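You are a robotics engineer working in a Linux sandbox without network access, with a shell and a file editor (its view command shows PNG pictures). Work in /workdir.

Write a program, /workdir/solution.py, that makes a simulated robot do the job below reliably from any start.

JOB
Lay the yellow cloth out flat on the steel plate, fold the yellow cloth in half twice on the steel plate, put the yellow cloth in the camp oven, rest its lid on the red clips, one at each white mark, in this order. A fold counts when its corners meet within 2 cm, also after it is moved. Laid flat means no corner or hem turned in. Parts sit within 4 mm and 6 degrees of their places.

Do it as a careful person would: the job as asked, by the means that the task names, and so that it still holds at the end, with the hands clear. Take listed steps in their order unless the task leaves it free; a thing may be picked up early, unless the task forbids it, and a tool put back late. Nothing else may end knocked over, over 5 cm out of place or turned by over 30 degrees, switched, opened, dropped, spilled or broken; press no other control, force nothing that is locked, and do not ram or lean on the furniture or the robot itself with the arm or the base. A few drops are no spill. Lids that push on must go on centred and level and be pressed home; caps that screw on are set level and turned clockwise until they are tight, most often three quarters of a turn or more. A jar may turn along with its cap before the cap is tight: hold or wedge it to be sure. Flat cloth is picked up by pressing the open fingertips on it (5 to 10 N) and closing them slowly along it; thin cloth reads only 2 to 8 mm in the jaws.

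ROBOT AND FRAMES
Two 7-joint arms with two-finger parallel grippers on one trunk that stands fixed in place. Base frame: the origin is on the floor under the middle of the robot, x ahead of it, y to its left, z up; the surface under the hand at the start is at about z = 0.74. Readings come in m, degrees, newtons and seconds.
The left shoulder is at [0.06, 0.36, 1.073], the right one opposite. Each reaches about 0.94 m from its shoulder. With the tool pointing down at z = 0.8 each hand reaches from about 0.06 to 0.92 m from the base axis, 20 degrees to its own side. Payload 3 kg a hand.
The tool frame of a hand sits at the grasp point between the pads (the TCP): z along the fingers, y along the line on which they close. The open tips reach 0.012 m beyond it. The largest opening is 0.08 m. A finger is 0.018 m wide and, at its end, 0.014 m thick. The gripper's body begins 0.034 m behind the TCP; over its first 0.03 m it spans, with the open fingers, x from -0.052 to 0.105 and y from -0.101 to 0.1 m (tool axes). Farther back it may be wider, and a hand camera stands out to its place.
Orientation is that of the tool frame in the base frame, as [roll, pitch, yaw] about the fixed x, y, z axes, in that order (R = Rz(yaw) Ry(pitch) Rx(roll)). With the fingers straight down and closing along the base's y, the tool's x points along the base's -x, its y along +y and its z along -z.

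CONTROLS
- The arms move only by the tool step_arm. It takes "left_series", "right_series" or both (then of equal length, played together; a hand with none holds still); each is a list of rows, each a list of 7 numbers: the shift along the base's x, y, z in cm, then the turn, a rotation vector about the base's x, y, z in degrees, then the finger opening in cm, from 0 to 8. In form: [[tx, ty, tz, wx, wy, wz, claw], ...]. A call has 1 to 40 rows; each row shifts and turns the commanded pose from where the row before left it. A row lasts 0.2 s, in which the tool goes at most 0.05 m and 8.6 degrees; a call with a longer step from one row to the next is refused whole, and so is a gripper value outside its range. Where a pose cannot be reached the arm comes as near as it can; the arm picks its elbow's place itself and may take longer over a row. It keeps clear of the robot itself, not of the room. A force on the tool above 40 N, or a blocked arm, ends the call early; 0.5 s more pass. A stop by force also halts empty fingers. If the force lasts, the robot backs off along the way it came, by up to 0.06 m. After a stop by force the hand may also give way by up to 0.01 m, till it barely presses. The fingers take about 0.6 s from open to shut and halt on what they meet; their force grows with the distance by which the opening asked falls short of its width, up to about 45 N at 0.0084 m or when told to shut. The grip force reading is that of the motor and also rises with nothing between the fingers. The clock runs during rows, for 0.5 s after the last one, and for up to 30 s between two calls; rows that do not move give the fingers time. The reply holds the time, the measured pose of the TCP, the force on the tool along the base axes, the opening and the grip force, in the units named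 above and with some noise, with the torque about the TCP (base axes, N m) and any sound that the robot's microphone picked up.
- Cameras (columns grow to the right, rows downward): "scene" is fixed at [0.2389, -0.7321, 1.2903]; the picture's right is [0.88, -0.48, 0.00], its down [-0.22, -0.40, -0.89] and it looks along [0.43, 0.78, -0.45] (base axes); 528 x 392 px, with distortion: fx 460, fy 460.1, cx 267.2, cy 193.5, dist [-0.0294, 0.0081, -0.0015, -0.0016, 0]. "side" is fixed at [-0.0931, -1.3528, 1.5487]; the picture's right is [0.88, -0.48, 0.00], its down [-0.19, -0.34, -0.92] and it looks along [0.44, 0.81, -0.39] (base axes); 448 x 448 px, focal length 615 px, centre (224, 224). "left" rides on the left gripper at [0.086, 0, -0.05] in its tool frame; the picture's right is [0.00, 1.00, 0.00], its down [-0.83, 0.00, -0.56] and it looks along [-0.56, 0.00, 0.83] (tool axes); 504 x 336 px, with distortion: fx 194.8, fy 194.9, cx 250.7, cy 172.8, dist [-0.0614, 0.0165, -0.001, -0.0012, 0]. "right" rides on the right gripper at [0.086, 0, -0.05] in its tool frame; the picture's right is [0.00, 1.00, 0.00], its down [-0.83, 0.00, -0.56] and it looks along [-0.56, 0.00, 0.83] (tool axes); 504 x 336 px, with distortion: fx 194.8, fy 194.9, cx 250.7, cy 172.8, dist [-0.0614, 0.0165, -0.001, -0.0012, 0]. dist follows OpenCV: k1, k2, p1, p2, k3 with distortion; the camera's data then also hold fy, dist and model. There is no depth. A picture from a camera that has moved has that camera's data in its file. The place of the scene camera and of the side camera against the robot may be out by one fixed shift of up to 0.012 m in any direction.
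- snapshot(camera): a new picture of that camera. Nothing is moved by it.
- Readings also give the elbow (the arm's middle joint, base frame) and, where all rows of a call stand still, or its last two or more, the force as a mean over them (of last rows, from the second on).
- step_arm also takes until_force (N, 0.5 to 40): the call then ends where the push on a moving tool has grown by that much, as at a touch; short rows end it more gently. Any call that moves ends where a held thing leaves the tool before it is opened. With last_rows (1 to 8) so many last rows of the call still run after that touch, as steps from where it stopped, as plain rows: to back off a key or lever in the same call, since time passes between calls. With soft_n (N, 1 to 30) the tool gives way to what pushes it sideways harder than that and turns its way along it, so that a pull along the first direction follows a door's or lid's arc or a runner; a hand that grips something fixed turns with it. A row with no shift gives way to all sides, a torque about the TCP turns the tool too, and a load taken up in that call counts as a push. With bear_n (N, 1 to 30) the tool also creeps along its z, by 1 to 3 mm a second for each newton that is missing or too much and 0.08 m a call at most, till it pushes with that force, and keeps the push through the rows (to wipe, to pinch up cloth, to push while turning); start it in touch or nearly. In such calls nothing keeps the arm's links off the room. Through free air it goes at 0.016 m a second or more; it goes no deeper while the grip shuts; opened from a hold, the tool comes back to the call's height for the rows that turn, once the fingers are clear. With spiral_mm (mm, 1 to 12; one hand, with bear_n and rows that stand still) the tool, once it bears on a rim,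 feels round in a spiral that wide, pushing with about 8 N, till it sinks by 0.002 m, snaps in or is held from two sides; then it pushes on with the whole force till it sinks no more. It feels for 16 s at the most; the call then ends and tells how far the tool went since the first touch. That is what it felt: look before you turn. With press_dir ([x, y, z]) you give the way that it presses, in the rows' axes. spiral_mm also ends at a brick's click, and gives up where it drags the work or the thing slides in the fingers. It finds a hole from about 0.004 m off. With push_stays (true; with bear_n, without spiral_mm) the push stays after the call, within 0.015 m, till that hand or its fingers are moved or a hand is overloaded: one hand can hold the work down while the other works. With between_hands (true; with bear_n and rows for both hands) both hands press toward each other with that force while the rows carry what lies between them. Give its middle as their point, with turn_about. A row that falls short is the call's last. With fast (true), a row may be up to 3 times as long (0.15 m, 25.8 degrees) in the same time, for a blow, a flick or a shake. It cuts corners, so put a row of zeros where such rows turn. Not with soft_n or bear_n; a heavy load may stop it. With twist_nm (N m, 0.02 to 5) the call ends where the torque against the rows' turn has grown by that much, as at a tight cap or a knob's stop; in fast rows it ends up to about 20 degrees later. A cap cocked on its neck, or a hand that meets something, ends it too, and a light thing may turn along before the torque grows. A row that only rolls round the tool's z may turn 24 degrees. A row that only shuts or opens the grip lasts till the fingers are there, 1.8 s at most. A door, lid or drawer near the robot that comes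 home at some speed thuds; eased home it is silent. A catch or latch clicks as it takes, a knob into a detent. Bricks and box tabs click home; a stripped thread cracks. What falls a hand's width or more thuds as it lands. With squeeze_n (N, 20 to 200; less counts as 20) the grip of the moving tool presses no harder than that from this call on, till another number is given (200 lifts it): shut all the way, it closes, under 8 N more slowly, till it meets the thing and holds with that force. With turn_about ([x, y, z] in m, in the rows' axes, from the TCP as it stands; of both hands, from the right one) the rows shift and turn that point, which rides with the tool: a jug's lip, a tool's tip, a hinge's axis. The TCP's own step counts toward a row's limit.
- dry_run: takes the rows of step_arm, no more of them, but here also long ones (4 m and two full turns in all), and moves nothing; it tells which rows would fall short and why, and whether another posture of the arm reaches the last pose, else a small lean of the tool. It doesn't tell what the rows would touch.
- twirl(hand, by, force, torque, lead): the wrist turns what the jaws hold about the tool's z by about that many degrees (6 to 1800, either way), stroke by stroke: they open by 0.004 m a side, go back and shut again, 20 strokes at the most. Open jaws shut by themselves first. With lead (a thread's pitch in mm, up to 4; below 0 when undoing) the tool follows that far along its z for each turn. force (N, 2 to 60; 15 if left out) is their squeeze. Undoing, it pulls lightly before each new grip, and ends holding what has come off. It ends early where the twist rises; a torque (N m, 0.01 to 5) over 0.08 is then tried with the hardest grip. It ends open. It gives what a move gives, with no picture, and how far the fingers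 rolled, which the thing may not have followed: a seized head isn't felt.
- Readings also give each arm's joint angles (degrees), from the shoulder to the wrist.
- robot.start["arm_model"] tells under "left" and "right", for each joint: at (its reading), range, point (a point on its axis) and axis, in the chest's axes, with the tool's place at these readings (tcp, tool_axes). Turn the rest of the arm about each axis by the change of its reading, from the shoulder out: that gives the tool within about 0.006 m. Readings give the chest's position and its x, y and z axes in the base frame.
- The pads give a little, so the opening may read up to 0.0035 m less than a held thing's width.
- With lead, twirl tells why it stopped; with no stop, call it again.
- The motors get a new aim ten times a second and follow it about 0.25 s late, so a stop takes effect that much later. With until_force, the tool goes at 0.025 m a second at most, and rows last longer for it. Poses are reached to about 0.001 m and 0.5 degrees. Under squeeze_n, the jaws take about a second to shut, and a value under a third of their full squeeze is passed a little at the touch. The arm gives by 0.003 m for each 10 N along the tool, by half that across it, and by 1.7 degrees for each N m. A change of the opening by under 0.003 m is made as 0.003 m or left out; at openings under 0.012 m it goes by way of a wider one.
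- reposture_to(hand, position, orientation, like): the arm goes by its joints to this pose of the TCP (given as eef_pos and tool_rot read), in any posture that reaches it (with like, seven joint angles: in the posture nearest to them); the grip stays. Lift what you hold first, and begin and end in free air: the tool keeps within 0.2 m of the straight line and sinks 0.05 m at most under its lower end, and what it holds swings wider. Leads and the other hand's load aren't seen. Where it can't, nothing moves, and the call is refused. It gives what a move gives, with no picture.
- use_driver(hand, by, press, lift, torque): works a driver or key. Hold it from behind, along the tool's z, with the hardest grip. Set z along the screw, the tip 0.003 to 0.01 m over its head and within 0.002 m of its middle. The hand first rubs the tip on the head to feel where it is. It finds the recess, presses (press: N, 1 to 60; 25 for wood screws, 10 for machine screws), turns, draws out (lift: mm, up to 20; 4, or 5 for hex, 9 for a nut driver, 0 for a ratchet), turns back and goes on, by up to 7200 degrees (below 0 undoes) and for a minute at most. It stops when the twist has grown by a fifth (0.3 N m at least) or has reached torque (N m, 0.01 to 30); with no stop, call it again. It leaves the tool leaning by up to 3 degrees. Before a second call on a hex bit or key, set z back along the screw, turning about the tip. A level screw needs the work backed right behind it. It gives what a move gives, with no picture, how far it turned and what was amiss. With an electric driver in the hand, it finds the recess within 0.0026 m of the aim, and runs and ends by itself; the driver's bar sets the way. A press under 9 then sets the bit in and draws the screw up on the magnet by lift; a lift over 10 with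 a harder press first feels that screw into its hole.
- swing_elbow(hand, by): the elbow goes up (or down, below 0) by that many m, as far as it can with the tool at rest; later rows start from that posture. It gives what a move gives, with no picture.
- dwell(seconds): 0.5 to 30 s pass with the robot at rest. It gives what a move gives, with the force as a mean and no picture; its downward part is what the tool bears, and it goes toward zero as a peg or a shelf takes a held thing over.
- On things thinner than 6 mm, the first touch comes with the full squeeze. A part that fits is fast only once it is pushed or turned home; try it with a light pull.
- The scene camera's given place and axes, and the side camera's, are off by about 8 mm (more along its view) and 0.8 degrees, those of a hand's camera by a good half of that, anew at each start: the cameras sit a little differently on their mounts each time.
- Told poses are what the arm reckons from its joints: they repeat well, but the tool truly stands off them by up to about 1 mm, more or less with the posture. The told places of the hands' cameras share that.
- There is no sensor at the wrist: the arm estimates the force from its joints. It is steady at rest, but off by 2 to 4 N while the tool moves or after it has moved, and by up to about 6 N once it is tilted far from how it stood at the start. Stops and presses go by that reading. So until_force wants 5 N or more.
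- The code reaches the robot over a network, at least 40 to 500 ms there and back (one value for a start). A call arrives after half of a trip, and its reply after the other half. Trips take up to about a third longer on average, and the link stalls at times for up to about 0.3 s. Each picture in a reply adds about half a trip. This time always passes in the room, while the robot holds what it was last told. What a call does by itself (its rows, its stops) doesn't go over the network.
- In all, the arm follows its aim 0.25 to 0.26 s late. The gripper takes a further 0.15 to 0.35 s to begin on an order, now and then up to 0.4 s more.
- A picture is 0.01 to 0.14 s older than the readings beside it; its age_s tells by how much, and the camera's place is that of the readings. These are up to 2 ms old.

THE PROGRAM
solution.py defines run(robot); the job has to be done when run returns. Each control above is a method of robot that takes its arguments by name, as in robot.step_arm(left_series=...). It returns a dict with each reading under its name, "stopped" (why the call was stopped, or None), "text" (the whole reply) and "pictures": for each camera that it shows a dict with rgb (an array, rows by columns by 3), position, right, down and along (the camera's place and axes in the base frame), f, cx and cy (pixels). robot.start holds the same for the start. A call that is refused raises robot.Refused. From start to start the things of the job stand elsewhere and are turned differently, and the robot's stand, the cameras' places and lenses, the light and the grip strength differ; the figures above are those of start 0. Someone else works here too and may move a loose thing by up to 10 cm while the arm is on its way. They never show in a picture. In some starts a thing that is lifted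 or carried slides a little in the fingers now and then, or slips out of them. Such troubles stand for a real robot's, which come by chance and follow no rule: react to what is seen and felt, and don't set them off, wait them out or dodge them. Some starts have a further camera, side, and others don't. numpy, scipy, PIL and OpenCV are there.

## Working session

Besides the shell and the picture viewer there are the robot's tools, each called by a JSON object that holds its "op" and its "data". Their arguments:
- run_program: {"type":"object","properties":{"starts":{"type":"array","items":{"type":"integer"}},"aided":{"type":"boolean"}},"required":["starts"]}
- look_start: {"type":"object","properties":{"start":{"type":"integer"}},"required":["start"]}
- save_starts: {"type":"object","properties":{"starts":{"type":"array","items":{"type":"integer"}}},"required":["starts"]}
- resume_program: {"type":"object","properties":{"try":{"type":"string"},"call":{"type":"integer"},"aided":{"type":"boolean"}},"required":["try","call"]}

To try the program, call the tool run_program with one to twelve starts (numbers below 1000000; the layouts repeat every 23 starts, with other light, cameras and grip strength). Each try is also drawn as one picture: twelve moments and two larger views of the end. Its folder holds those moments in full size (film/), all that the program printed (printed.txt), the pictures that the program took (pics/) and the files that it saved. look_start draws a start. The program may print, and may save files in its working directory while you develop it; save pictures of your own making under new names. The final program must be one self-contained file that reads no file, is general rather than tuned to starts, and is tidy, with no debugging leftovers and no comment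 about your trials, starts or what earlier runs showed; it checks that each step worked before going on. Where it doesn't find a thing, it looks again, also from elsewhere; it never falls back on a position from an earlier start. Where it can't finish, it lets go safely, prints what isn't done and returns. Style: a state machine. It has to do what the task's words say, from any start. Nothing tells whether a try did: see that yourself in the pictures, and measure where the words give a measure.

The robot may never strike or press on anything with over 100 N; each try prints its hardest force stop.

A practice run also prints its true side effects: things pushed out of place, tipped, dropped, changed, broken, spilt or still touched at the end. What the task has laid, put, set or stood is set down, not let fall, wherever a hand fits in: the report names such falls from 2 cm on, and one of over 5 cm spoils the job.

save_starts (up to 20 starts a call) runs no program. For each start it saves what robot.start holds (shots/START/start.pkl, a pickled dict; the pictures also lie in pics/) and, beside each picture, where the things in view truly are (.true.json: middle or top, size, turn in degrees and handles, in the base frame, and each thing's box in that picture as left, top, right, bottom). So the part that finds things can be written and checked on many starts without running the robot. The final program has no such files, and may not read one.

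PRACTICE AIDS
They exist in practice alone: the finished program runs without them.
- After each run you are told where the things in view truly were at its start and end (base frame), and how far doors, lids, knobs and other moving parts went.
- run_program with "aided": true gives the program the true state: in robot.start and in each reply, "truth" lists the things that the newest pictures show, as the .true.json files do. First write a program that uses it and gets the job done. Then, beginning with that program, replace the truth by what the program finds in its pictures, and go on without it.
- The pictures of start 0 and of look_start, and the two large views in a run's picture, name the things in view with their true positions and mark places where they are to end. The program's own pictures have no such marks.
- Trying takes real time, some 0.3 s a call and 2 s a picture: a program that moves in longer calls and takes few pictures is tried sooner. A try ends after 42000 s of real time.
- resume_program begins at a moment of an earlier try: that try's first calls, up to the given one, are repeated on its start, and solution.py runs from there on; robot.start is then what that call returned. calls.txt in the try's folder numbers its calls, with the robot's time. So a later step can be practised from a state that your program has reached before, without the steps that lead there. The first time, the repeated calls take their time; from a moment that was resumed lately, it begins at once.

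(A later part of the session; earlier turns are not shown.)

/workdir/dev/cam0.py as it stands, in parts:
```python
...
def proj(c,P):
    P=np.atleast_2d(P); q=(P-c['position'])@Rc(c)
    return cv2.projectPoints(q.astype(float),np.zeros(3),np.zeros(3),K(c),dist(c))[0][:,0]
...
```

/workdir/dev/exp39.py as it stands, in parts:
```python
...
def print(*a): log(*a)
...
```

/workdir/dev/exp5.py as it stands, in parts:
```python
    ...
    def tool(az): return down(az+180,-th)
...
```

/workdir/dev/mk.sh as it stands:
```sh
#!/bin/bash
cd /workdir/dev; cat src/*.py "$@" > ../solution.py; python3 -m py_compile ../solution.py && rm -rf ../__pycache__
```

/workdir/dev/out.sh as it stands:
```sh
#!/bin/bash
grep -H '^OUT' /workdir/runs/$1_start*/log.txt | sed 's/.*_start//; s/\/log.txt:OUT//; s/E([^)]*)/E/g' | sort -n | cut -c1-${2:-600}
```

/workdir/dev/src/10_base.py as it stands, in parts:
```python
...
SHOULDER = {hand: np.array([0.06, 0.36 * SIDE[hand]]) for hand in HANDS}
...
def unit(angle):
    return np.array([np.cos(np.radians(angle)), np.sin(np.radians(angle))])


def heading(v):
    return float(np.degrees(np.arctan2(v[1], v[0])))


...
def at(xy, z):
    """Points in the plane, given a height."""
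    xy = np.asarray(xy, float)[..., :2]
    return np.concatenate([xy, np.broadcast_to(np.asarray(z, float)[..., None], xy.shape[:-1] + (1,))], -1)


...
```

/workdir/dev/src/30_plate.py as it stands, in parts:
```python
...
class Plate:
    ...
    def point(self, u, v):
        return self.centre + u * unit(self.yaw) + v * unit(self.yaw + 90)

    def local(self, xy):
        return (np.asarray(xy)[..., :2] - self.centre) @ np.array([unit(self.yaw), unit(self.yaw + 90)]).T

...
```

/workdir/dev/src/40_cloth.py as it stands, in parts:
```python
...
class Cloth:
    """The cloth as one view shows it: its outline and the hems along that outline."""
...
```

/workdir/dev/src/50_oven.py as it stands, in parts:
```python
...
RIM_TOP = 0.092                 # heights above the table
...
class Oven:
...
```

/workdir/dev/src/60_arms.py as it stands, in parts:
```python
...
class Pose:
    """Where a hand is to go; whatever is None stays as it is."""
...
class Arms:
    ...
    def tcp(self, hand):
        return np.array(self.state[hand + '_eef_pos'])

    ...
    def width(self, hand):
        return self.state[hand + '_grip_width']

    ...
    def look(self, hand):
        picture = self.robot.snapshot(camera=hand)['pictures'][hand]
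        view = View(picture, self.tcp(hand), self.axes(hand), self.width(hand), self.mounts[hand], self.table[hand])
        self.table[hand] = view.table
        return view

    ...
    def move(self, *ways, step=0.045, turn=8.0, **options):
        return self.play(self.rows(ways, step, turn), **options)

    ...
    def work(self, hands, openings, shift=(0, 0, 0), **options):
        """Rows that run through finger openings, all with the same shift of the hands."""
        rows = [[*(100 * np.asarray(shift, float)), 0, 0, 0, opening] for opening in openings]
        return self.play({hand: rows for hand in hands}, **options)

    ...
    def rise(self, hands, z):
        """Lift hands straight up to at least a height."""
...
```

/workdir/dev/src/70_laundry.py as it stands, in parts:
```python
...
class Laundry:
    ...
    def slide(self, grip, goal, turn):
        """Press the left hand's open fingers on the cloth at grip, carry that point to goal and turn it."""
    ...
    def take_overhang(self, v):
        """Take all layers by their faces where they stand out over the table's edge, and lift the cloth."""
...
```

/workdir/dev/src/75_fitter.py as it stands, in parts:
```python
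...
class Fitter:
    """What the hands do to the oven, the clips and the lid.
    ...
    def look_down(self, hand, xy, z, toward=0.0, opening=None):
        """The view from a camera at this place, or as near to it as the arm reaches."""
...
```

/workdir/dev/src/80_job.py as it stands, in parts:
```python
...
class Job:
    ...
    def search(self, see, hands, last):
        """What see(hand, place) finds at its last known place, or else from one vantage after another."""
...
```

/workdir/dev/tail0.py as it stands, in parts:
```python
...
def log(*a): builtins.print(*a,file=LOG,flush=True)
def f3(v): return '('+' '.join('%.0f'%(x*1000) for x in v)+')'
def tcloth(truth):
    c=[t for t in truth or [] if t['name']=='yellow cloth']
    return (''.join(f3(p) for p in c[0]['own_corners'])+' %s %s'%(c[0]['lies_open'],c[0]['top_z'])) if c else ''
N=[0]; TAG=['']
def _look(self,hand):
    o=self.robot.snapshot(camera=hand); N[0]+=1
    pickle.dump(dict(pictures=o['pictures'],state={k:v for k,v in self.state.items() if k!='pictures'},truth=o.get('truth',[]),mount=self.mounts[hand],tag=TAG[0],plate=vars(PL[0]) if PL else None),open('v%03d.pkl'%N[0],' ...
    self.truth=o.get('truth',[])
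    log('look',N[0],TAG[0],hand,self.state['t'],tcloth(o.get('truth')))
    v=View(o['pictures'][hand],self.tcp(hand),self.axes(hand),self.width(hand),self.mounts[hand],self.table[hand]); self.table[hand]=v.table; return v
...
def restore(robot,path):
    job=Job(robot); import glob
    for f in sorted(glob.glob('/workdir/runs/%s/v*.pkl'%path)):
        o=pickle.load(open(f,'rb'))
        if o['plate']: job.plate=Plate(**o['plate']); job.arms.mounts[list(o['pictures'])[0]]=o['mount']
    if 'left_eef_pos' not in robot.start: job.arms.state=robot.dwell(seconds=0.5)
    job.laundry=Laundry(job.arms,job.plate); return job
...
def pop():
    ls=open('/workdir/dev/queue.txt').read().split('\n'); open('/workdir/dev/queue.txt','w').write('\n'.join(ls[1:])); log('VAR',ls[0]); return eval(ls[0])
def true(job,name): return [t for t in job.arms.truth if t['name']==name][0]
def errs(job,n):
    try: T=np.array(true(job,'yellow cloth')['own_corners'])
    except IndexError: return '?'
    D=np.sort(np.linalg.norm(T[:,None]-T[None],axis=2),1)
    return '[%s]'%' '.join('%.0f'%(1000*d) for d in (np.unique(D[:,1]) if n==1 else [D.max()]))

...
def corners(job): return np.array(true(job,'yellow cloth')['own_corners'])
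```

{"op": "run_program", "data": {"starts": [200,201,202,203,204,205,206,207,208,209,210,211], "aided": true}}

```text
start 200: the program ran to its end; ended at 1110 s after 655 calls; force stops 1, the hardest at 40 N; side effects: none; picture: runs/134_start200/film.png
truly, at the start (base frame, m): yellow cloth middle [0.676, 0.537, 0.759], its own corners [[0.672, 0.545, 0.741], [0.682, 0.451, 0.746], [0.697, 0.455, 0.763], [0.602, 0.611, 0.741]], 29% lying open; steel plate top [0.765, 0.085, 0.74], turned -90.0 degrees; oven top [0.821, -0.274, 0.766], turned -89.0 degrees; camp oven middle [0.821, -0.274, 0.786], turned -89.0 degrees; rim clip middle [0.62, -0.116, 0.76], turned -88.0 degrees; rim clip middle [0.622, -0.17, 0.76], turned -88.0 degrees; rim clip middle [0.624, -0.224, 0.76], turned -88.0 degrees; rim clip middle [0.626, -0.278, 0.76], turned -88.0 degrees; rim clip middle [0.628, -0.332, 0.76], turned -88.0 degrees; camp oven lid middle [0.933, 0.465, 0.766], turned -87.0 degrees; clip board middle [0.624, -0.224, 0.752], turned -88.0 degrees
truly, at the end (base frame, m): yellow cloth middle [0.782, -0.279, 0.77], its own corners [[0.739, -0.362, 0.769], [0.741, -0.358, 0.773], [0.732, -0.357, 0.776], [0.739, -0.358, 0.767]], 27% lying open; steel plate top [0.765, 0.085, 0.74], turned -90.0 degrees; camp oven middle [0.793, -0.276, 0.786], turned -101.0 degrees; rim clip middle [0.665, -0.291, 0.827], turned -84.0 degrees; rim clip middle [0.738, -0.161, 0.827], turned -154.0 degrees; rim clip middle [0.769, -0.402, 0.827], turned 169.0 degrees; camp oven lid middle [0.791, -0.276, 0.855], turned -101.0 degrees; clip board middle [0.624, -0.224, 0.752], turned -88.0 degrees
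done 6

start 201: the program ran to its end; ended at 1022 s after 687 calls; force stops 0; side effects: none; picture: runs/134_start201/film.png
truly, at the start (base frame, m): yellow cloth middle [0.676, 0.537, 0.759], its own corners [[0.672, 0.545, 0.741], [0.682, 0.451, 0.746], [0.697, 0.455, 0.763], [0.602, 0.611, 0.741]], 29% lying open; steel plate top [0.765, 0.085, 0.74], turned -90.0 degrees; oven top [0.828, -0.233, 0.766], turned -83.0 degrees; camp oven middle [0.828, -0.233, 0.786], turned -83.0 degrees; rim clip middle [0.603, -0.116, 0.76], turned -84.0 degrees; rim clip middle [0.609, -0.17, 0.76], turned -84.0 degrees; rim clip middle [0.615, -0.223, 0.76], turned -84.0 degrees; rim clip middle [0.621, -0.277, 0.76], turned -84.0 degrees; rim clip middle [0.627, -0.331, 0.76], turned -84.0 degrees; camp oven lid middle [0.952, 0.46, 0.766], turned -106.0 degrees; clip board middle [0.615, -0.223, 0.752], turned -84.0 degrees
truly, at the end (base frame, m): yellow cloth middle [0.787, -0.247, 0.771], its own corners [[0.748, -0.328, 0.771], [0.754, -0.332, 0.77], [0.747, -0.331, 0.767], [0.74, -0.319, 0.781]], 26% lying open; steel plate top [0.765, 0.085, 0.74], turned -90.0 degrees; camp oven middle [0.798, -0.241, 0.786], turned -102.0 degrees; rim clip middle [0.671, -0.254, 0.827], turned -85.0 degrees; rim clip middle [0.746, -0.124, 0.827], turned -156.0 degrees; rim clip middle [0.772, -0.365, 0.827], turned 168.0 degrees; rim clip middle [0.893, -0.155, 0.827], turned -49.0 degrees; rim clip middle [0.909, -0.303, 0.827], turned -121.0 degrees; camp oven lid middle [0.798, -0.24, 0.855], turned -102.0 degrees; clip board middle [0.615, -0.223, 0.752], turned -84.0 degrees
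done 6

start 202: the program ran to its end; ended at 1427 s after 855 calls; force stops 0; side effects: none; picture: runs/134_start202/film.png
truly, at the start (base frame, m): yellow cloth middle [0.676, 0.537, 0.759], its own corners [[0.672, 0.545, 0.741], [0.682, 0.451, 0.746], [0.697, 0.455, 0.763], [0.602, 0.611, 0.741]], 29% lying open; steel plate top [0.765, 0.085, 0.74], turned -90.0 degrees; oven top [0.819, -0.227, 0.766], turned -99.0 degrees; camp oven middle [0.819, -0.227, 0.786], turned -99.0 degrees; rim clip middle [0.599, -0.128, 0.76], turned -90.0 degrees; rim clip middle [0.598, -0.182, 0.76], turned -90.0 degrees; rim clip middle [0.598, -0.236, 0.76], turned -90.0 degrees; rim clip middle [0.598, -0.29, 0.76], turned -90.0 degrees; rim clip middle [0.598, -0.344, 0.76], turned -90.0 degrees; camp oven lid middle [0.933, 0.456, 0.766], turned -83.0 degrees; clip board middle [0.598, -0.236, 0.752], turned -90.0 degrees
truly, at the end (base frame, m): yellow cloth middle [0.795, -0.232, 0.77], its own corners [[0.747, -0.312, 0.769], [0.753, -0.313, 0.769], [0.756, -0.319, 0.767], [0.8, -0.234, 0.767]], 27% lying open; steel plate top [0.765, 0.085, 0.74], turned -90.0 degrees; oven top [0.806, -0.229, 0.766], turned -102.0 degrees; camp oven middle [0.806, -0.229, 0.786], turned -102.0 degrees; rim clip middle [0.679, -0.243, 0.827], turned -84.0 degrees; rim clip middle [0.754, -0.113, 0.827], turned -156.0 degrees; rim clip middle [0.779, -0.354, 0.827], turned 168.0 degrees; rim clip middle [0.9, -0.144, 0.827], turned -48.0 degrees; rim clip middle [0.916, -0.293, 0.827], turned -120.0 degrees; camp oven lid middle [1.012, 0.504, 0.766], turned -81.0 degrees; clip board middle [0.598, -0.236, 0.752], turned -90.0 degrees
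done 5

start 203: the program ran to its end; ended at 889 s after 573 calls; force stops 0; side effects: none; picture: runs/134_start203/film.png
truly, at the start (base frame, m): yellow cloth middle [0.676, 0.537, 0.759], its own corners [[0.672, 0.545, 0.741], [0.682, 0.451, 0.746], [0.697, 0.455, 0.763], [0.602, 0.611, 0.741]], 29% lying open; steel plate top [0.765, 0.085, 0.74], turned -90.0 degrees; oven top [0.843, -0.197, 0.766], turned -85.0 degrees; camp oven middle [0.843, -0.197, 0.786], turned -85.0 degrees; rim clip middle [0.621, -0.13, 0.76], turned -96.0 degrees; rim clip middle [0.615, -0.184, 0.76], turned -96.0 degrees; rim clip middle [0.609, -0.238, 0.76], turned -96.0 degrees; rim clip middle [0.603, -0.291, 0.76], turned -96.0 degrees; rim clip middle [0.597, -0.345, 0.76], turned -96.0 degrees; camp oven lid middle [0.91, 0.46, 0.766], turned -97.0 degrees; clip board middle [0.609, -0.238, 0.752], turned -96.0 degrees
truly, at the end (base frame, m): yellow cloth middle [0.788, -0.305, 0.771], its own corners [[0.739, -0.383, 0.774], [0.746, -0.385, 0.769], [0.743, -0.385, 0.767], [0.735, -0.38, 0.776]], 26% lying open; steel plate top [0.765, 0.085, 0.74], turned -90.0 degrees; camp oven middle [0.8, -0.301, 0.786], turned -101.0 degrees; rim clip middle [0.673, -0.317, 0.827], turned -83.0 degrees; rim clip middle [0.774, -0.426, 0.827], turned 169.0 degrees; camp oven lid middle [0.799, -0.302, 0.855], turned -101.0 degrees; clip board middle [0.609, -0.238, 0.752], turned -96.0 degrees
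done 6

start 204: the program ran to its end; ended at 952 s after 590 calls; force stops 0; side effects: none; picture: runs/134_start204/film.png
truly, at the start (base frame, m): yellow cloth middle [0.676, 0.537, 0.759], its own corners [[0.672, 0.545, 0.741], [0.682, 0.451, 0.746], [0.697, 0.455, 0.763], [0.602, 0.611, 0.741]], 29% lying open; steel plate top [0.765, 0.085, 0.74], turned -90.0 degrees; oven top [0.816, -0.201, 0.766], turned -81.0 degrees; camp oven middle [0.816, -0.201, 0.786], turned -81.0 degrees; rim clip middle [0.605, -0.128, 0.76], turned -89.0 degrees; rim clip middle [0.605, -0.182, 0.76], turned -89.0 degrees; rim clip middle [0.606, -0.236, 0.76], turned -89.0 degrees; rim clip middle [0.607, -0.29, 0.76], turned -89.0 degrees; rim clip middle [0.608, -0.344, 0.76], turned -89.0 degrees; camp oven lid middle [0.924, 0.456, 0.766], turned -86.0 degrees; clip board middle [0.606, -0.236, 0.752], turned -89.0 degrees
truly, at the end (base frame, m): yellow cloth middle [0.781, -0.206, 0.77], its own corners [[0.74, -0.289, 0.772], [0.746, -0.289, 0.77], [0.744, -0.291, 0.768], [0.743, -0.29, 0.767]], 27% lying open; steel plate top [0.765, 0.085, 0.74], turned -90.0 degrees; camp oven middle [0.789, -0.206, 0.786], turned -98.0 degrees; rim clip middle [0.663, -0.226, 0.827], turned -80.0 degrees; rim clip middle [0.731, -0.093, 0.827], turned -152.0 degrees; rim clip middle [0.771, -0.332, 0.827], turned 172.0 degrees; rim clip middle [0.878, -0.115, 0.827], turned -45.0 degrees; rim clip middle [0.905, -0.26, 0.827], turned -116.0 degrees; camp oven lid middle [0.79, -0.207, 0.855], turned -98.0 degrees; clip board middle [0.606, -0.236, 0.752], turned -89.0 degrees
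done 6

start 205: the program ran to its end; ended at 1383 s after 838 calls; force stops 0; side effects: none; picture: runs/134_start205/film.png
truly, at the start (base frame, m): yellow cloth middle [0.676, 0.537, 0.759], its own corners [[0.672, 0.545, 0.741], [0.682, 0.451, 0.746], [0.697, 0.455, 0.763], [0.602, 0.611, 0.741]], 29% lying open; steel plate top [0.765, 0.085, 0.74], turned -90.0 degrees; oven top [0.805, -0.227, 0.766], turned -91.0 degrees; camp oven middle [0.805, -0.227, 0.786], turned -91.0 degrees; rim clip middle [0.615, -0.127, 0.76], turned -93.0 degrees; rim clip middle [0.612, -0.181, 0.76], turned -93.0 degrees; rim clip middle [0.609, -0.235, 0.76], turned -93.0 degrees; rim clip middle [0.607, -0.289, 0.76], turned -93.0 degrees; rim clip middle [0.604, -0.343, 0.76], turned -93.0 degrees; camp oven lid middle [0.949, 0.467, 0.766], turned -82.0 degrees; clip board middle [0.609, -0.235, 0.752], turned -93.0 degrees
truly, at the end (base frame, m): yellow cloth middle [0.789, -0.251, 0.771], its own corners [[0.738, -0.325, 0.772], [0.746, -0.329, 0.77], [0.745, -0.332, 0.768], [0.74, -0.329, 0.767]], 26% lying open; steel plate top [0.765, 0.085, 0.74], turned -90.0 degrees; oven top [0.793, -0.234, 0.766], turned -102.0 degrees; camp oven middle [0.793, -0.234, 0.786], turned -102.0 degrees; rim clip middle [0.741, -0.119, 0.827], turned -157.0 degrees; rim clip middle [0.765, -0.359, 0.827], turned 167.0 degrees; rim clip middle [0.89, -0.151, 0.827], turned -49.0 degrees; rim clip middle [0.86, -0.145, 0.776], turned -76.0 degrees; rim clip middle [0.902, -0.3, 0.827], turned -120.0 degrees; camp oven lid middle [0.949, 0.467, 0.766], turned -82.0 degrees; clip board middle [0.609, -0.235, 0.752], turned -93.0 degrees
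done 4

start 206: the program ran to its end; ended at 954 s after 662 calls; force stops 0; side effects: none; picture: runs/134_start206/film.png
truly, at the start (base frame, m): yellow cloth middle [0.676, 0.537, 0.759], its own corners [[0.672, 0.545, 0.741], [0.682, 0.451, 0.746], [0.697, 0.455, 0.763], [0.602, 0.611, 0.741]], 29% lying open; steel plate top [0.765, 0.085, 0.74], turned -90.0 degrees; oven top [0.825, -0.282, 0.766], turned -104.0 degrees; camp oven middle [0.825, -0.282, 0.786], turned -104.0 degrees; rim clip middle [0.597, -0.129, 0.76], turned -90.0 degrees; rim clip middle [0.597, -0.183, 0.76], turned -90.0 degrees; rim clip middle [0.597, -0.237, 0.76], turned -90.0 degrees; rim clip middle [0.597, -0.291, 0.76], turned -90.0 degrees; rim clip middle [0.597, -0.345, 0.76], turned -90.0 degrees; camp oven lid middle [0.906, 0.435, 0.766], turned -86.0 degrees; clip board middle [0.597, -0.237, 0.752], turned -90.0 degrees
truly, at the end (base frame, m): yellow cloth middle [0.8, -0.281, 0.77], its own corners [[0.751, -0.359, 0.772], [0.759, -0.361, 0.77], [0.755, -0.363, 0.768], [0.753, -0.36, 0.767]], 27% lying open; steel plate top [0.765, 0.085, 0.74], turned -90.0 degrees; oven top [0.81, -0.28, 0.766], turned -103.0 degrees; camp oven middle [0.81, -0.28, 0.786], turned -103.0 degrees; rim clip middle [0.76, -0.162, 0.827], turned -157.0 degrees; rim clip middle [0.78, -0.404, 0.827], turned 166.0 degrees; rim clip middle [0.908, -0.197, 0.827], turned -50.0 degrees; rim clip middle [0.722, -0.276, 0.776], turned -75.0 degrees; rim clip middle [0.919, -0.346, 0.827], turned -122.0 degrees; camp oven lid middle [0.906, 0.435, 0.766], turned -86.0 degrees; clip board middle [0.597, -0.237, 0.752], turned -90.0 degrees
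done 4

start 207: the program ran to its end; ended at 922 s after 585 calls; force stops 0; side effects: none; picture: runs/134_start207/film.png
truly, at the start (base frame, m): yellow cloth middle [0.676, 0.537, 0.759], its own corners [[0.671, 0.546, 0.741], [0.682, 0.451, 0.746], [0.697, 0.456, 0.763], [0.602, 0.611, 0.741]], 29% lying open; steel plate top [0.765, 0.085, 0.74], turned -90.0 degrees; oven top [0.825, -0.207, 0.766], turned -99.0 degrees; camp oven middle [0.825, -0.207, 0.786], turned -99.0 degrees; rim clip middle [0.591, -0.112, 0.76], turned -87.0 degrees; rim clip middle [0.594, -0.166, 0.76], turned -87.0 degrees; rim clip middle [0.597, -0.22, 0.76], turned -87.0 degrees; rim clip middle [0.6, -0.273, 0.76], turned -87.0 degrees; rim clip middle [0.603, -0.327, 0.76], turned -87.0 degrees; camp oven lid middle [0.945, 0.444, 0.766], turned -88.0 degrees; clip board middle [0.597, -0.22, 0.752], turned -87.0 degrees
truly, at the end (base frame, m): yellow cloth middle [0.791, -0.213, 0.77], its own corners [[0.75, -0.295, 0.771], [0.759, -0.297, 0.77], [0.753, -0.298, 0.768], [0.754, -0.298, 0.767]], 27% lying open; steel plate top [0.765, 0.085, 0.74], turned -90.0 degrees; camp oven middle [0.801, -0.21, 0.786], turned -98.0 degrees; rim clip middle [0.675, -0.232, 0.827], turned -81.0 degrees; rim clip middle [0.739, -0.097, 0.827], turned -152.0 degrees; rim clip middle [0.781, -0.336, 0.827], turned 171.0 degrees; rim clip middle [0.89, -0.118, 0.827], turned -45.0 degrees; rim clip middle [0.915, -0.268, 0.827], turned -116.0 degrees; camp oven lid middle [0.799, -0.209, 0.855], turned -98.0 degrees; clip board middle [0.597, -0.22, 0.752], turned -87.0 degrees
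done 6

start 208: the program ran to its end; ended at 1370 s after 859 calls; force stops 0; side effects: none; picture: runs/134_start208/film.png
truly, at the start (base frame, m): yellow cloth middle [0.676, 0.537, 0.759], its own corners [[0.672, 0.545, 0.741], [0.682, 0.451, 0.746], [0.697, 0.455, 0.763], [0.602, 0.611, 0.741]], 29% lying open; steel plate top [0.765, 0.085, 0.74], turned -90.0 degrees; oven top [0.84, -0.272, 0.766], turned -82.0 degrees; camp oven middle [0.84, -0.272, 0.786], turned -82.0 degrees; rim clip middle [0.617, -0.126, 0.76], turned -93.0 degrees; rim clip middle [0.614, -0.18, 0.76], turned -93.0 degrees; rim clip middle [0.611, -0.234, 0.76], turned -93.0 degrees; rim clip middle [0.608, -0.288, 0.76], turned -93.0 degrees; rim clip middle [0.605, -0.342, 0.76], turned -93.0 degrees; camp oven lid middle [0.941, 0.435, 0.766], turned -87.0 degrees; clip board middle [0.611, -0.234, 0.752], turned -93.0 degrees
truly, at the end (base frame, m): yellow cloth middle [0.797, -0.281, 0.77], its own corners [[0.755, -0.364, 0.768], [0.75, -0.359, 0.771], [0.756, -0.363, 0.767], [0.759, -0.365, 0.768]], 27% lying open; steel plate top [0.765, 0.085, 0.74], turned -90.0 degrees; camp oven middle [0.807, -0.279, 0.786], turned -104.0 degrees; rim clip middle [0.679, -0.289, 0.827], turned -86.0 degrees; rim clip middle [0.759, -0.161, 0.827], turned -158.0 degrees; rim clip middle [0.778, -0.403, 0.827], turned 166.0 degrees; rim clip middle [0.906, -0.198, 0.827], turned -49.0 degrees; rim clip middle [0.917, -0.346, 0.827], turned -121.0 degrees; camp oven lid middle [0.809, -0.28, 0.855], turned -104.0 degrees; clip board middle [0.611, -0.234, 0.752], turned -93.0 degrees
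done 6

start 209: the program ran to its end; ended at 1050 s after 643 calls; force stops 0; side effects: none; picture: runs/134_start209/film.png
truly, at the start (base frame, m): yellow cloth middle [0.676, 0.537, 0.759], its own corners [[0.671, 0.546, 0.741], [0.682, 0.451, 0.746], [0.697, 0.456, 0.763], [0.602, 0.611, 0.741]], 29% lying open; steel plate top [0.765, 0.085, 0.74], turned -90.0 degrees; oven top [0.83, -0.287, 0.766], turned -94.0 degrees; camp oven middle [0.83, -0.287, 0.786], turned -94.0 degrees; rim clip middle [0.625, -0.119, 0.76], turned -92.0 degrees; rim clip middle [0.623, -0.173, 0.76], turned -92.0 degrees; rim clip middle [0.621, -0.227, 0.76], turned -92.0 degrees; rim clip middle [0.619, -0.281, 0.76], turned -92.0 degrees; rim clip middle [0.617, -0.335, 0.76], turned -92.0 degrees; camp oven lid middle [0.946, 0.441, 0.766], turned -89.0 degrees; clip board middle [0.621, -0.227, 0.752], turned -92.0 degrees
truly, at the end (base frame, m): yellow cloth middle [0.801, -0.292, 0.771], its own corners [[0.762, -0.375, 0.77], [0.758, -0.372, 0.772], [0.751, -0.372, 0.773], [0.759, -0.372, 0.767]], 27% lying open; steel plate top [0.765, 0.085, 0.74], turned -90.0 degrees; camp oven middle [0.812, -0.289, 0.786], turned -104.0 degrees; rim clip middle [0.7, -0.272, 0.848], turned -113.0 degrees; rim clip middle [0.781, -0.413, 0.827], turned 166.0 degrees; rim clip middle [0.92, -0.357, 0.827], turned -123.0 degrees; camp oven lid middle [0.811, -0.29, 0.855], turned -104.0 degrees; clip board middle [0.621, -0.227, 0.752], turned -92.0 degrees
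done 6

start 210: the program ran to its end; ended at 1181 s after 724 calls; force stops 3, the hardest at 74 N; side effects: none; picture: runs/134_start210/film.png
truly, at the start (base frame, m): yellow cloth middle [0.676, 0.537, 0.759], its own corners [[0.671, 0.546, 0.741], [0.682, 0.451, 0.746], [0.697, 0.456, 0.763], [0.602, 0.611, 0.741]], 29% lying open; steel plate top [0.765, 0.085, 0.74], turned -90.0 degrees; oven top [0.815, -0.189, 0.766], turned -96.0 degrees; camp oven middle [0.815, -0.189, 0.786], turned -96.0 degrees; rim clip middle [0.605, -0.122, 0.76], turned -89.0 degrees; rim clip middle [0.606, -0.176, 0.76], turned -89.0 degrees; rim clip middle [0.607, -0.23, 0.76], turned -89.0 degrees; rim clip middle [0.608, -0.284, 0.76], turned -89.0 degrees; rim clip middle [0.609, -0.338, 0.76], turned -89.0 degrees; camp oven lid middle [0.929, 0.452, 0.766], turned -105.0 degrees; clip board middle [0.607, -0.23, 0.752], turned -89.0 degrees
truly, at the end (base frame, m): yellow cloth middle [0.79, -0.225, 0.77], its own corners [[0.764, -0.317, 0.769], [0.766, -0.31, 0.771], [0.761, -0.311, 0.772], [0.763, -0.314, 0.767]], 27% lying open; steel plate top [0.765, 0.085, 0.74], turned -90.0 degrees; oven top [0.792, -0.221, 0.766], turned -90.0 degrees; camp oven middle [0.792, -0.221, 0.786], turned -90.0 degrees; rim clip middle [0.868, -0.12, 0.827], turned -36.0 degrees; rim clip middle [0.916, -0.246, 0.827], turned -103.0 degrees; rim clip middle [0.683, -0.226, 0.772], turned -98.0 degrees; rim clip middle [0.9, -0.217, 0.776], turned -7.0 degrees; rim clip middle [0.892, -0.197, 0.772], turned 17.0 degrees; camp oven lid middle [0.929, 0.452, 0.766], turned -105.0 degrees; clip board middle [0.607, -0.23, 0.752], turned -89.0 degrees
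done 4

start 211: the program ran to its end; ended at 1091 s after 724 calls; force stops 0; side effects: ov clip0 is still touched; picture: runs/134_start211/film.png
truly, at the start (base frame, m): yellow cloth middle [0.676, 0.537, 0.759], its own corners [[0.672, 0.545, 0.741], [0.682, 0.451, 0.746], [0.697, 0.455, 0.763], [0.602, 0.611, 0.741]], 29% lying open; steel plate top [0.765, 0.085, 0.74], turned -90.0 degrees; oven top [0.817, -0.262, 0.766], turned -92.0 degrees; camp oven middle [0.817, -0.262, 0.786], turned -92.0 degrees; rim clip middle [0.608, -0.129, 0.76], turned -91.0 degrees; rim clip middle [0.607, -0.183, 0.76], turned -91.0 degrees; rim clip middle [0.606, -0.237, 0.76], turned -91.0 degrees; rim clip middle [0.605, -0.291, 0.76], turned -91.0 degrees; rim clip middle [0.604, -0.345, 0.76], turned -91.0 degrees; camp oven lid middle [0.921, 0.428, 0.766], turned -89.0 degrees; clip board middle [0.606, -0.237, 0.752], turned -91.0 degrees
truly, at the end (base frame, m): yellow cloth middle [0.788, -0.274, 0.77], its own corners [[0.749, -0.359, 0.77], [0.748, -0.355, 0.772], [0.741, -0.355, 0.772], [0.747, -0.354, 0.767]], 27% lying open; steel plate top [0.765, 0.085, 0.74], turned -90.0 degrees; oven top [0.8, -0.27, 0.766], turned -104.0 degrees; camp oven middle [0.8, -0.27, 0.786], turned -104.0 degrees; rim clip middle [0.564, -0.277, 0.97], turned -180.0 degrees; rim clip middle [0.75, -0.153, 0.827], turned -158.0 degrees; rim clip middle [0.769, -0.394, 0.827], turned 166.0 degrees; rim clip middle [0.896, -0.188, 0.827], turned -50.0 degrees; rim clip middle [0.908, -0.338, 0.827], turned -121.0 degrees; camp oven lid middle [1.016, 0.436, 0.766], turned -89.0 degrees; clip board middle [0.606, -0.237, 0.752], turned -91.0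 degrees
done 5
```

```bash
cd /workdir/dev; ./out.sh 134 700
```

```text
200 0.33 h 0.67 d131 0.84 s0 0.84 o196 1.04 sm 1.04 s-104 1.04 d197 0.96 o199 1.04 sm 1.06 E F1[6 8] t F1[6 7] o ov15(-22 1)(-17 -4) e39/41,46 tab9,13 F2[13]2.9/2.9:140+141(-6 -3)(-7 -8)(-8 -2) F2[13]:140+141(-6 -3)(-7 -8)(-8 -2) OV[11]:139+137 0/1.7 0/1.1 0/0.6 0/0.3 0/1.3 !fetch_lid dz0 dz0 lid(-2 0 69)0/0
201 0.32 h 0.70 s-30 0.72 o183 1.00 sm 1.04 E 1.04 sm 1.05 E d192 0.93 o197 1.04 sm 1.06 E 1.06 E F1[8 10] t F1[8 12] o ov15(-16 0)(-12 11) e32/36,38 tab9,11 F2[16]2.6/2.6:138+141(-3 -8)(-2 -5)(2 -5) F2[16]:137+141(-3 -8)(-2 -5)(2 -5) OV[22]:140+132 0/0.5 0/1.1 0/1.0 8/0.4 0/0.3 dz-0 dz-1 lid(0 1 69)0/0
202 0.32 h 0.65 d107 0.81 s6 0.81 o157 1.00 sm 1.04 E F1[4 9] t F1[3 9] o ov13(-16 -1)(-14 -4) e37/39,44 tab8,13 F2[6]2.3/2.7:139+140(-5 -3)(-2 -5)(-3 -3) F2[6]:140+140(-5 -3)(-2 -5)(-3 -3) OV[96]:139+135 0/0.9 0/1.3 0/2.0 0/0.4 0/1.2 !fetch_lid !fetch_lid !fetch_lid !fetch_lid !fetch_lid !fetch_lid !fetch_lid !fetch_lid !fetch_lid
203 0.33 h 0.62 s-48 0.64 d115 0.79 o168 1.06 sm 1.06 E F1[4 5] t F1[5 5] o ov15(-18 -2)(-18 3) e34/37,37 tab8,10 F2[9]2.4/2.8:137+140(0 -4)(-1 -2)(0 -1) F2[9]:137+140(0 -4)(-1 -2)(0 -1) OV[14]:139+133 -8/0.2 0/1.2 0/2.3 0/1.5 0/0.2 dz0 dz0 lid(-1 -1 69)0/0
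204 0.33 h 0.60 s18 0.60 d87 0.71 o194 1.03 sm 1.03 E 1.04 E 1.04 E F1[4 15] t F1[4 15] o ov15(-17 -1)(-16 -5) e39/38,42 tab11,14 F2[10]3.0/2.6:140+141(-5 -4)(-6 -8)(-7 -5) F2[10]:140+141(-5 -4)(-6 -8)(-7 -5) OV[6]:139+136 0/2.6 0/0.5 0/0.9 0/1.0 0/2.2 dz0 dz1 lid(1 -1 69)0/0
205 0.32 h 0.62 d112 0.86 s18 0.82 o195 1.01 sm 1.04 E F1[4 5] t F1[3 5] o ov14(-16 -2)(-14 -6) e45/50,51 tab12,16 F2[8]2.7/2.7:139+141(-1 0)(-2 -7)(-2 -2) F2[8]:139+141(-1 0)(-2 -7)(-2 -2) OV[10]:138+135 -8/1.2 !set_clip 0/2.9 0/1.2 0/1.7 !take_clip !take_clip !take_clip !take_clip !take_clip !take_clip !take_clip
206 0.32 h 0.63 s0 0.61 d97 0.82 o195 1.04 sm 1.04 E F1[6 6] t F1[6 7] o ov13(-16 -2)(-15 -4) e33/35,40 tab10,16 F2[12]2.7/2.7:140+141(-4 -4)(-7 -10)(-8 -5) F2[12]:141+141(-4 -4)(-7 -10)(-8 -5) OV[8]:139+136 0/0.6 0/0.4 0/1.3 0/0.5 !take_clip !take_clip !take_clip !take_clip !take_clip !take_clip !take_clip
207 0.32 h 0.67 d132 0.80 s18 0.80 o170 0.98 sm 1.05 E 1.05 E F1[10 10] t F1[9 10] o ov15(-17 -3)(-16 -5) e41/44,45 tab11,14 F2[14]2.8/2.8:140+141(0 -3)(-5 -13)(-4 -5) F2[14]:140+141(0 -3)(-5 -13)(-4 -5) OV[10]:139+136 8/1.8 8/0.3 0/1.5 0/1.6 0/0.4 dz0 dz1 lid(-2 1 69)0/0
208 0.32 h 0.66 d105 0.79 s6 0.79 o164 1.04 sm 1.05 E 1.06 E 1.06 E d195 0.96 o195 1.06 sm 1.06 E F1[2 5] t F1[3 5] o ov16(-19 -3)(-18 -1) e34/31,33 tab16,18 F2[9]3.0/3.0:140+140(-4 -4)(-6 -7)(-4 -5) F2[9]:140+140(-4 -4)(-6 -7)(-4 -5) OV[12]:139+136 0/0.3 0/3.0 !take_clip 0/1.7 0/0.8 !take_clip 0/1.6 dz-0 !rest_lid dz0 lid(2 -1 69)0/0
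209 0.32 h 0.62 d108 0.82 s6 0.82 o193 0.96 sm 0.95 s-105 0.94 d201 0.96 s18 0.95 o182 1.03 sm 1.06 E F1[2 9] t F1[4 8] o ov16(-19 -1)(-17 -3) e29/35,40 tab11,17 F2[12]2.4/2.4:140+141(-6 -6)(-8 -8)(-8 -1) F2[12]:140+141(-6 -6)(-8 -8)(-8 -1) OV[12]:139+137 0/0.3 0/0.8 0/1.0 0/0.8 dz-1 dz-1 lid(-1 -1 69)0/0
210 0.33 h 0.66 d110 0.76 s0 0.76 o183 0.95 sm 0.94 s-106 0.93 d195 0.95 s6 0.93 o194 1.05 sm 1.05 E F1[6 10] t F1[5 9] o ov15(-19 -2)(-16 -3) e33/32,38 tab9,14 F2[16]2.4/2.5:139+142(-6 -5)(-7 -14)(-9 -7) F2[16]:139+143(-6 -5)(-7 -14)(-9 -7) OV[9]:139+137 !set_clip !set_clip !take_clip !take_clip !take_clip !take_clip 0/0.5 0/1.7 !take_clip !take_clip !take_clip
211 0.33 h 0.65 d108 0.81 s6 0.80 o195 1.05 sm 1.04 s-104 1.03 sm 1.04 E 1.06 sm 1.05 E 1.06 sm 1.06 E d199 0.96 o198 1.06 sm 1.06 E F1[5 7] t F1[5 7] o ov15(-21 -1)(-18 -3) e38/39,45 tab10,16 F2[12]2.7/2.7:140+141(-7 -6)(-7 -9)(-9 -3) F2[12]:140+141(-7 -6)(-7 -9)(-9 -3) OV[9]:140+138 0/0.5 0/0.8 0/1.3 0/1.2 !fetch_lid !rescue_lid !rescue_lid !rescue_lid !rescue_lid !rescue_lid !rescue_lid !rescue_lid !rescue_lid !rescue_lid !rescue_lid
```

```bash
cd /workdir/dev; for s in 200 201 202 203 204 205 206 207 208 209 210 211; do f=../runs/134_start$s/log.txt; n=$(grep -n "^look .* offer " $f | tail -1 | cut -d: -f1); echo $s $(sed -n ${n}p $f | cut -d' ' -f6-) $(tail -n +$n $f | head -16 | grep -o " r([^)]*) q[^ ]* y[^ ]* w[0-9.]*" | grep -o "w[0-9]\.[0-9]" | tr '\n' ' '); done; for s in 200 202 205 206 208 210 211; do echo == $s; grep -E "^[a-z_]+: " ../runs/134_start$s/log.txt | uniq -c | cut -c1-170; done
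```

```text
200 (527 165 740)(525 160 745)(524 166 750)(532 168 738) 0.26 0.759 w4.3 w4.3 w4.2 w4.3 w4.3
201 (534 171 744)(533 167 743)(535 175 741)(537 171 754) 0.24 0.768 w4.1 w4.1 w4.1 w4.1 w4.1
202 (531 164 745)(533 161 743)(530 164 740)(535 167 739) 0.25 0.759 w4.3 w4.3 w4.3 w4.3 w4.3
203 (529 167 745)(530 165 740)(530 169 737)(529 168 747) 0.26 0.763 w4.4 w4.4 w4.2 w4.2 w4.2
204 (527 160 745)(528 156 742)(529 160 740)(533 164 740) 0.25 0.758 w4.8 w4.8 w4.4 w4.4 w4.4
205 (525 175 728)(527 170 725)(528 177 724)(529 176 722) 0.26 0.757 w6.1 w6.1 w5.7 w5.7 w5.7
206 (526 162 744)(528 157 741)(530 164 740)(534 168 739) 0.26 0.759 w4.3 w4.3 w4.3 w4.3 w4.3
207 (528 167 743)(528 159 740)(532 168 740)(534 171 736) 0.26 0.758 w4.6 w4.6 w4.4 w4.4 w4.4
208 (528 146 742)(530 148 745)(534 154 738)(530 148 738) 0.26 0.766 w4.4 w4.4 w4.4 w4.4 w4.4
209 (530 169 743)(527 167 744)(527 174 745)(535 175 740) 0.25 0.761 w4.3 w4.3 w4.3 w4.3 w4.3
210 (527 159 743)(526 149 744)(524 156 746)(533 163 740) 0.26 0.76 w4.4 w4.4 w4.3 w4.3 w4.3
211 (525 165 741)(525 162 743)(523 168 745)(532 170 739) 0.27 0.761 w4.3 w4.3 w4.3 w4.3 w4.3
== 200
      1 fetch_lid: the fingers met the lid too soon
== 202
      9 fetch_lid: a pose is out of reach
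== 205
      1 set_clip: a hand lost its hold
      7 take_clip: it is not to be found
== 206
      7 take_clip: the clip is not in sight
== 208
      2 take_clip: the clip is not in sight
      1 rest_lid: a hand lost its hold
== 210
      2 set_clip: a hand lost its hold
      1 take_clip: a hand lost its hold
      3 take_clip: the clip is not in the fingers
      1 take_clip: a move was stopped: stopped in row 1 (right hand): the force on the tool passed its limit at 40 N (the readings are from after the stop); the commanded
      1 take_clip: a move was stopped: stopped in row 1 (right hand): the force on the tool passed its limit at 48 N (the readings are from after the stop); the commanded
      1 take_clip: a move was stopped: stopped in row 1 (right hand): the force on the tool passed its limit at 74 N (the readings are from after the stop); the commanded
== 211
      1 fetch_lid: a pose is out of reach
     10 rescue_lid: the handle of the lid is not in the fingers
```

```bash
cd /workdir/dev; cat > callat.py <<'EOF'
# callat.py run 'pattern' nth starts... : the number of the snapshot call of that look
import sys,re
run,pat,nth=sys.argv[1:4]; out={}
for s in sys.argv[4:]:
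    d='/workdir/runs/%s_start%s/'%(run,s); looks=[l.split() for l in open(d+'log.txt') if l.startswith('look')]
    L=[l for l in looks if re.search(pat,' '.join(l[:4]))]
    if not L: continue
    t=float(L[int(nth)][4]); C=[l.split() for l in open(d+'calls.txt') if l[0].isdigit()]
    out[int(s)]=[int(c[0]) for c in C if float(c[1])>=t-0.05 and c[3]=='snapshot'][0]
print(out)
EOF
python3 callat.py 134 inspect -1 200 201 202 203 204 205 206 207 208 209 210 211
cat > exp43.py <<'EOF'
def run(robot):
    V=pop(); job=restore(robot,V['run']); L=job.laundry; P=job.plate; arms=job.arms; job.fitter=Fitter(arms,P); pics=[]
    def rep(t,pic=True):
        o=robot.snapshot(camera='scene'); arms.truth=o['truth']; Q=corners(job); c=o['pictures']['scene']
        q=(arms.tcp('right')-[0,0,0.05]-c['position'])@np.array([c['right'],c['down'],c['along']]).T; x,y=(q[:2]/q[2]*c['f']+[c['cx'],c['cy']]).astype(int)
        if pic: pics.append(cv2.resize(np.pad(c['rgb'],((80,80),(80,80),(0,0)))[y+15:y+145,x+15:x+145,::-1],None,fx=1.7,fy=1.7,interpolation=cv2.INTER_CUBIC))
        print(t+errs(job,2),end=' ')
    try:
        box=Cloth(arms.look('left'),P.point(-0.02,0.04),0.28,P).box(); o=[t for t in robot.snapshot(camera='scene')['truth'] if t['name']=='camp oven'][0]; oven=Oven(np.array(o['centre'][:2]),0)
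        turn=V.get('turn',0); v=0.015; half=0.099 if turn else 0.07
        L.slide(box.centre,P.point(P.brink-V['ov']+half,v),P.yaw+turn-box.yaw); L.arms.rise(('left',),0.85)
        rep('off',0); print(*[f3(np.r_[P.local(q)-[P.brink,v],q[2]-0.741]) for q in corners(job)],end=' ')
        L.take_overhang(v+V.get('dv',0)); rep('w%.1f'%(1000*arms.width('right')))
        across=heading(oven.centre-SHOULDER['right'])-78
        for w in V['way']:
            arms.move({'right':Pose(at(oven.centre+w[0]/1000*unit(across)+V.get('dv',0)*unit(across-90),P.z+RIM_TOP+w[1]/1000),tool(across+270))},step=0.012,turn=5); rep('')
        arms.work(('right',),[1,2,3,4,4]); arms.rise(('right',),P.z+RIM_TOP+0.1)
        view=job.fitter.look_down('right',oven.centre,P.z+RIM_TOP+0.2); rep('end',0); t=true(job,'yellow cloth'); print(t['lies_open'],t['top_z'],f3(np.array([unit(across),unit(across+90)])@(t['centre'][:2]-oven.centre)))
        pics.append(cv2.resize(robot.snapshot(camera='right')['pictures']['right']['rgb'][40:300,120:380,::-1],pics[0].shape[:2]))
        cv2.imwrite('strip.png',np.hstack(pics))
    except Exception as e: log(traceback.format_exc()); print('EXC',repr(e))
EOF
./mk.sh tail0.py exp43.py
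cat > queue.txt <<'EOF'
dict(run='134_start202',ov=0.024,dv=0.025,way=[(-180,75),(-110,50),(-40,3),(-5,-20),(33,-26)])
dict(run='134_start202',ov=0.035,turn=45,way=[(-180,120),(-100,80),(-30,25),(10,-15),(50,-26)])
EOF
```

```text
{200: 340, 201: 377, 202: 258, 203: 266, 204: 292, 205: 257, 206: 251, 207: 278, 208: 373, 209: 368, 210: 355, 211: 430}
```

{"op": "resume_program", "data": {"try": "134_start202", "call": 258, "aided": true}}

```text
start 202: the program ran to its end; ended at 559 s after 43 calls; force stops 0; side effects: none; picture: runs/135_start202/film.png
truly, at the start (base frame, m): yellow cloth middle [0.676, 0.537, 0.759], its own corners [[0.672, 0.545, 0.741], [0.682, 0.451, 0.746], [0.697, 0.455, 0.763], [0.602, 0.611, 0.741]], 29% lying open; steel plate top [0.765, 0.085, 0.74], turned -90.0 degrees; oven top [0.819, -0.227, 0.766], turned -99.0 degrees; camp oven middle [0.819, -0.227, 0.786], turned -99.0 degrees; rim clip middle [0.599, -0.128, 0.76], turned -90.0 degrees; rim clip middle [0.598, -0.182, 0.76], turned -90.0 degrees; rim clip middle [0.598, -0.236, 0.76], turned -90.0 degrees; rim clip middle [0.598, -0.29, 0.76], turned -90.0 degrees; rim clip middle [0.598, -0.344, 0.76], turned -90.0 degrees; camp oven lid middle [0.933, 0.456, 0.766], turned -83.0 degrees; clip board middle [0.598, -0.236, 0.752], turned -90.0 degrees
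truly, at the end (base frame, m): yellow cloth middle [0.797, -0.233, 0.77], its own corners [[0.761, -0.318, 0.772], [0.764, -0.318, 0.77], [0.765, -0.321, 0.768], [0.763, -0.319, 0.767]], 26% lying open; steel plate top [0.765, 0.085, 0.74], turned -90.0 degrees; oven top [0.805, -0.23, 0.766], turned -101.0 degrees; camp oven middle [0.805, -0.23, 0.786], turned -101.0 degrees; rim clip middle [0.599, -0.128, 0.76], turned -90.0 degrees; rim clip middle [0.598, -0.182, 0.76], turned -90.0 degrees; rim clip middle [0.598, -0.236, 0.76], turned -90.0 degrees; rim clip middle [0.598, -0.29, 0.76], turned -90.0 degrees; rim clip middle [0.598, -0.344, 0.76], turned -90.0 degrees; camp oven lid middle [0.933, 0.456, 0.766], turned -83.0 degrees; clip board middle [0.598, -0.236, 0.752], turned -90.0 degrees
off[13] (-21 69 1) (-19 66 -2) (-21 68 -5) (-14 72 -9) w4.3[17] [16] [14] [16] [12] [12] end[6] 0.26 0.784 (-0 -9)
```

{"op": "resume_program", "data": {"try": "134_start202", "call": 258, "aided": true}}

```text
start 202: the program ran to its end; ended at 561 s after 43 calls; force stops 0; side effects: none; picture: runs/136_start202/film.png
truly, at the start (base frame, m): yellow cloth middle [0.676, 0.537, 0.759], its own corners [[0.672, 0.545, 0.741], [0.682, 0.451, 0.746], [0.697, 0.455, 0.763], [0.602, 0.611, 0.741]], 29% lying open; steel plate top [0.765, 0.085, 0.74], turned -90.0 degrees; oven top [0.819, -0.227, 0.766], turned -99.0 degrees; camp oven middle [0.819, -0.227, 0.786], turned -99.0 degrees; rim clip middle [0.599, -0.128, 0.76], turned -90.0 degrees; rim clip middle [0.598, -0.182, 0.76], turned -90.0 degrees; rim clip middle [0.598, -0.236, 0.76], turned -90.0 degrees; rim clip middle [0.598, -0.29, 0.76], turned -90.0 degrees;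 rim clip middle [0.598, -0.344, 0.76], turned -90.0 degrees; camp oven lid middle [0.933, 0.456, 0.766], turned -83.0 degrees; clip board middle [0.598, -0.236, 0.752], turned -90.0 degrees
truly, at the end (base frame, m): yellow cloth middle [0.809, -0.242, 0.77], its own corners [[0.838, -0.325, 0.774], [0.841, -0.324, 0.772], [0.845, -0.328, 0.77], [0.834, -0.314, 0.767]], 27% lying open; steel plate top [0.765, 0.085, 0.74], turned -90.0 degrees; oven top [0.805, -0.23, 0.766], turned -101.0 degrees; camp oven middle [0.805, -0.23, 0.786], turned -101.0 degrees; rim clip middle [0.599, -0.128, 0.76], turned -90.0 degrees; rim clip middle [0.598, -0.182, 0.76], turned -90.0 degrees; rim clip middle [0.598, -0.236, 0.76], turned -90.0 degrees; rim clip middle [0.598, -0.29, 0.76], turned -90.0 degrees; rim clip middle [0.598, -0.344, 0.76], turned -90.0 degrees; camp oven lid middle [0.933, 0.456, 0.766], turned -83.0 degrees; clip board middle [0.598, -0.236, 0.752], turned -90.0 degrees
off[18] (-30 -1 -2) (-27 -2 -4) (-30 -2 -7) (-23 3 -18) w4.7[24] [23] [24] [23] [24] [24] end[18] 0.27 0.78 (13 -1)
```

```bash
cd /workdir/dev; python3 -c "
import cv2,numpy as np
cv2.imwrite('/tmp/c.png',np.vstack([cv2.imread('../runs/%d_start202/strip.png'%r) for r in (135,136)]))"
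```

```text
(no output)
```

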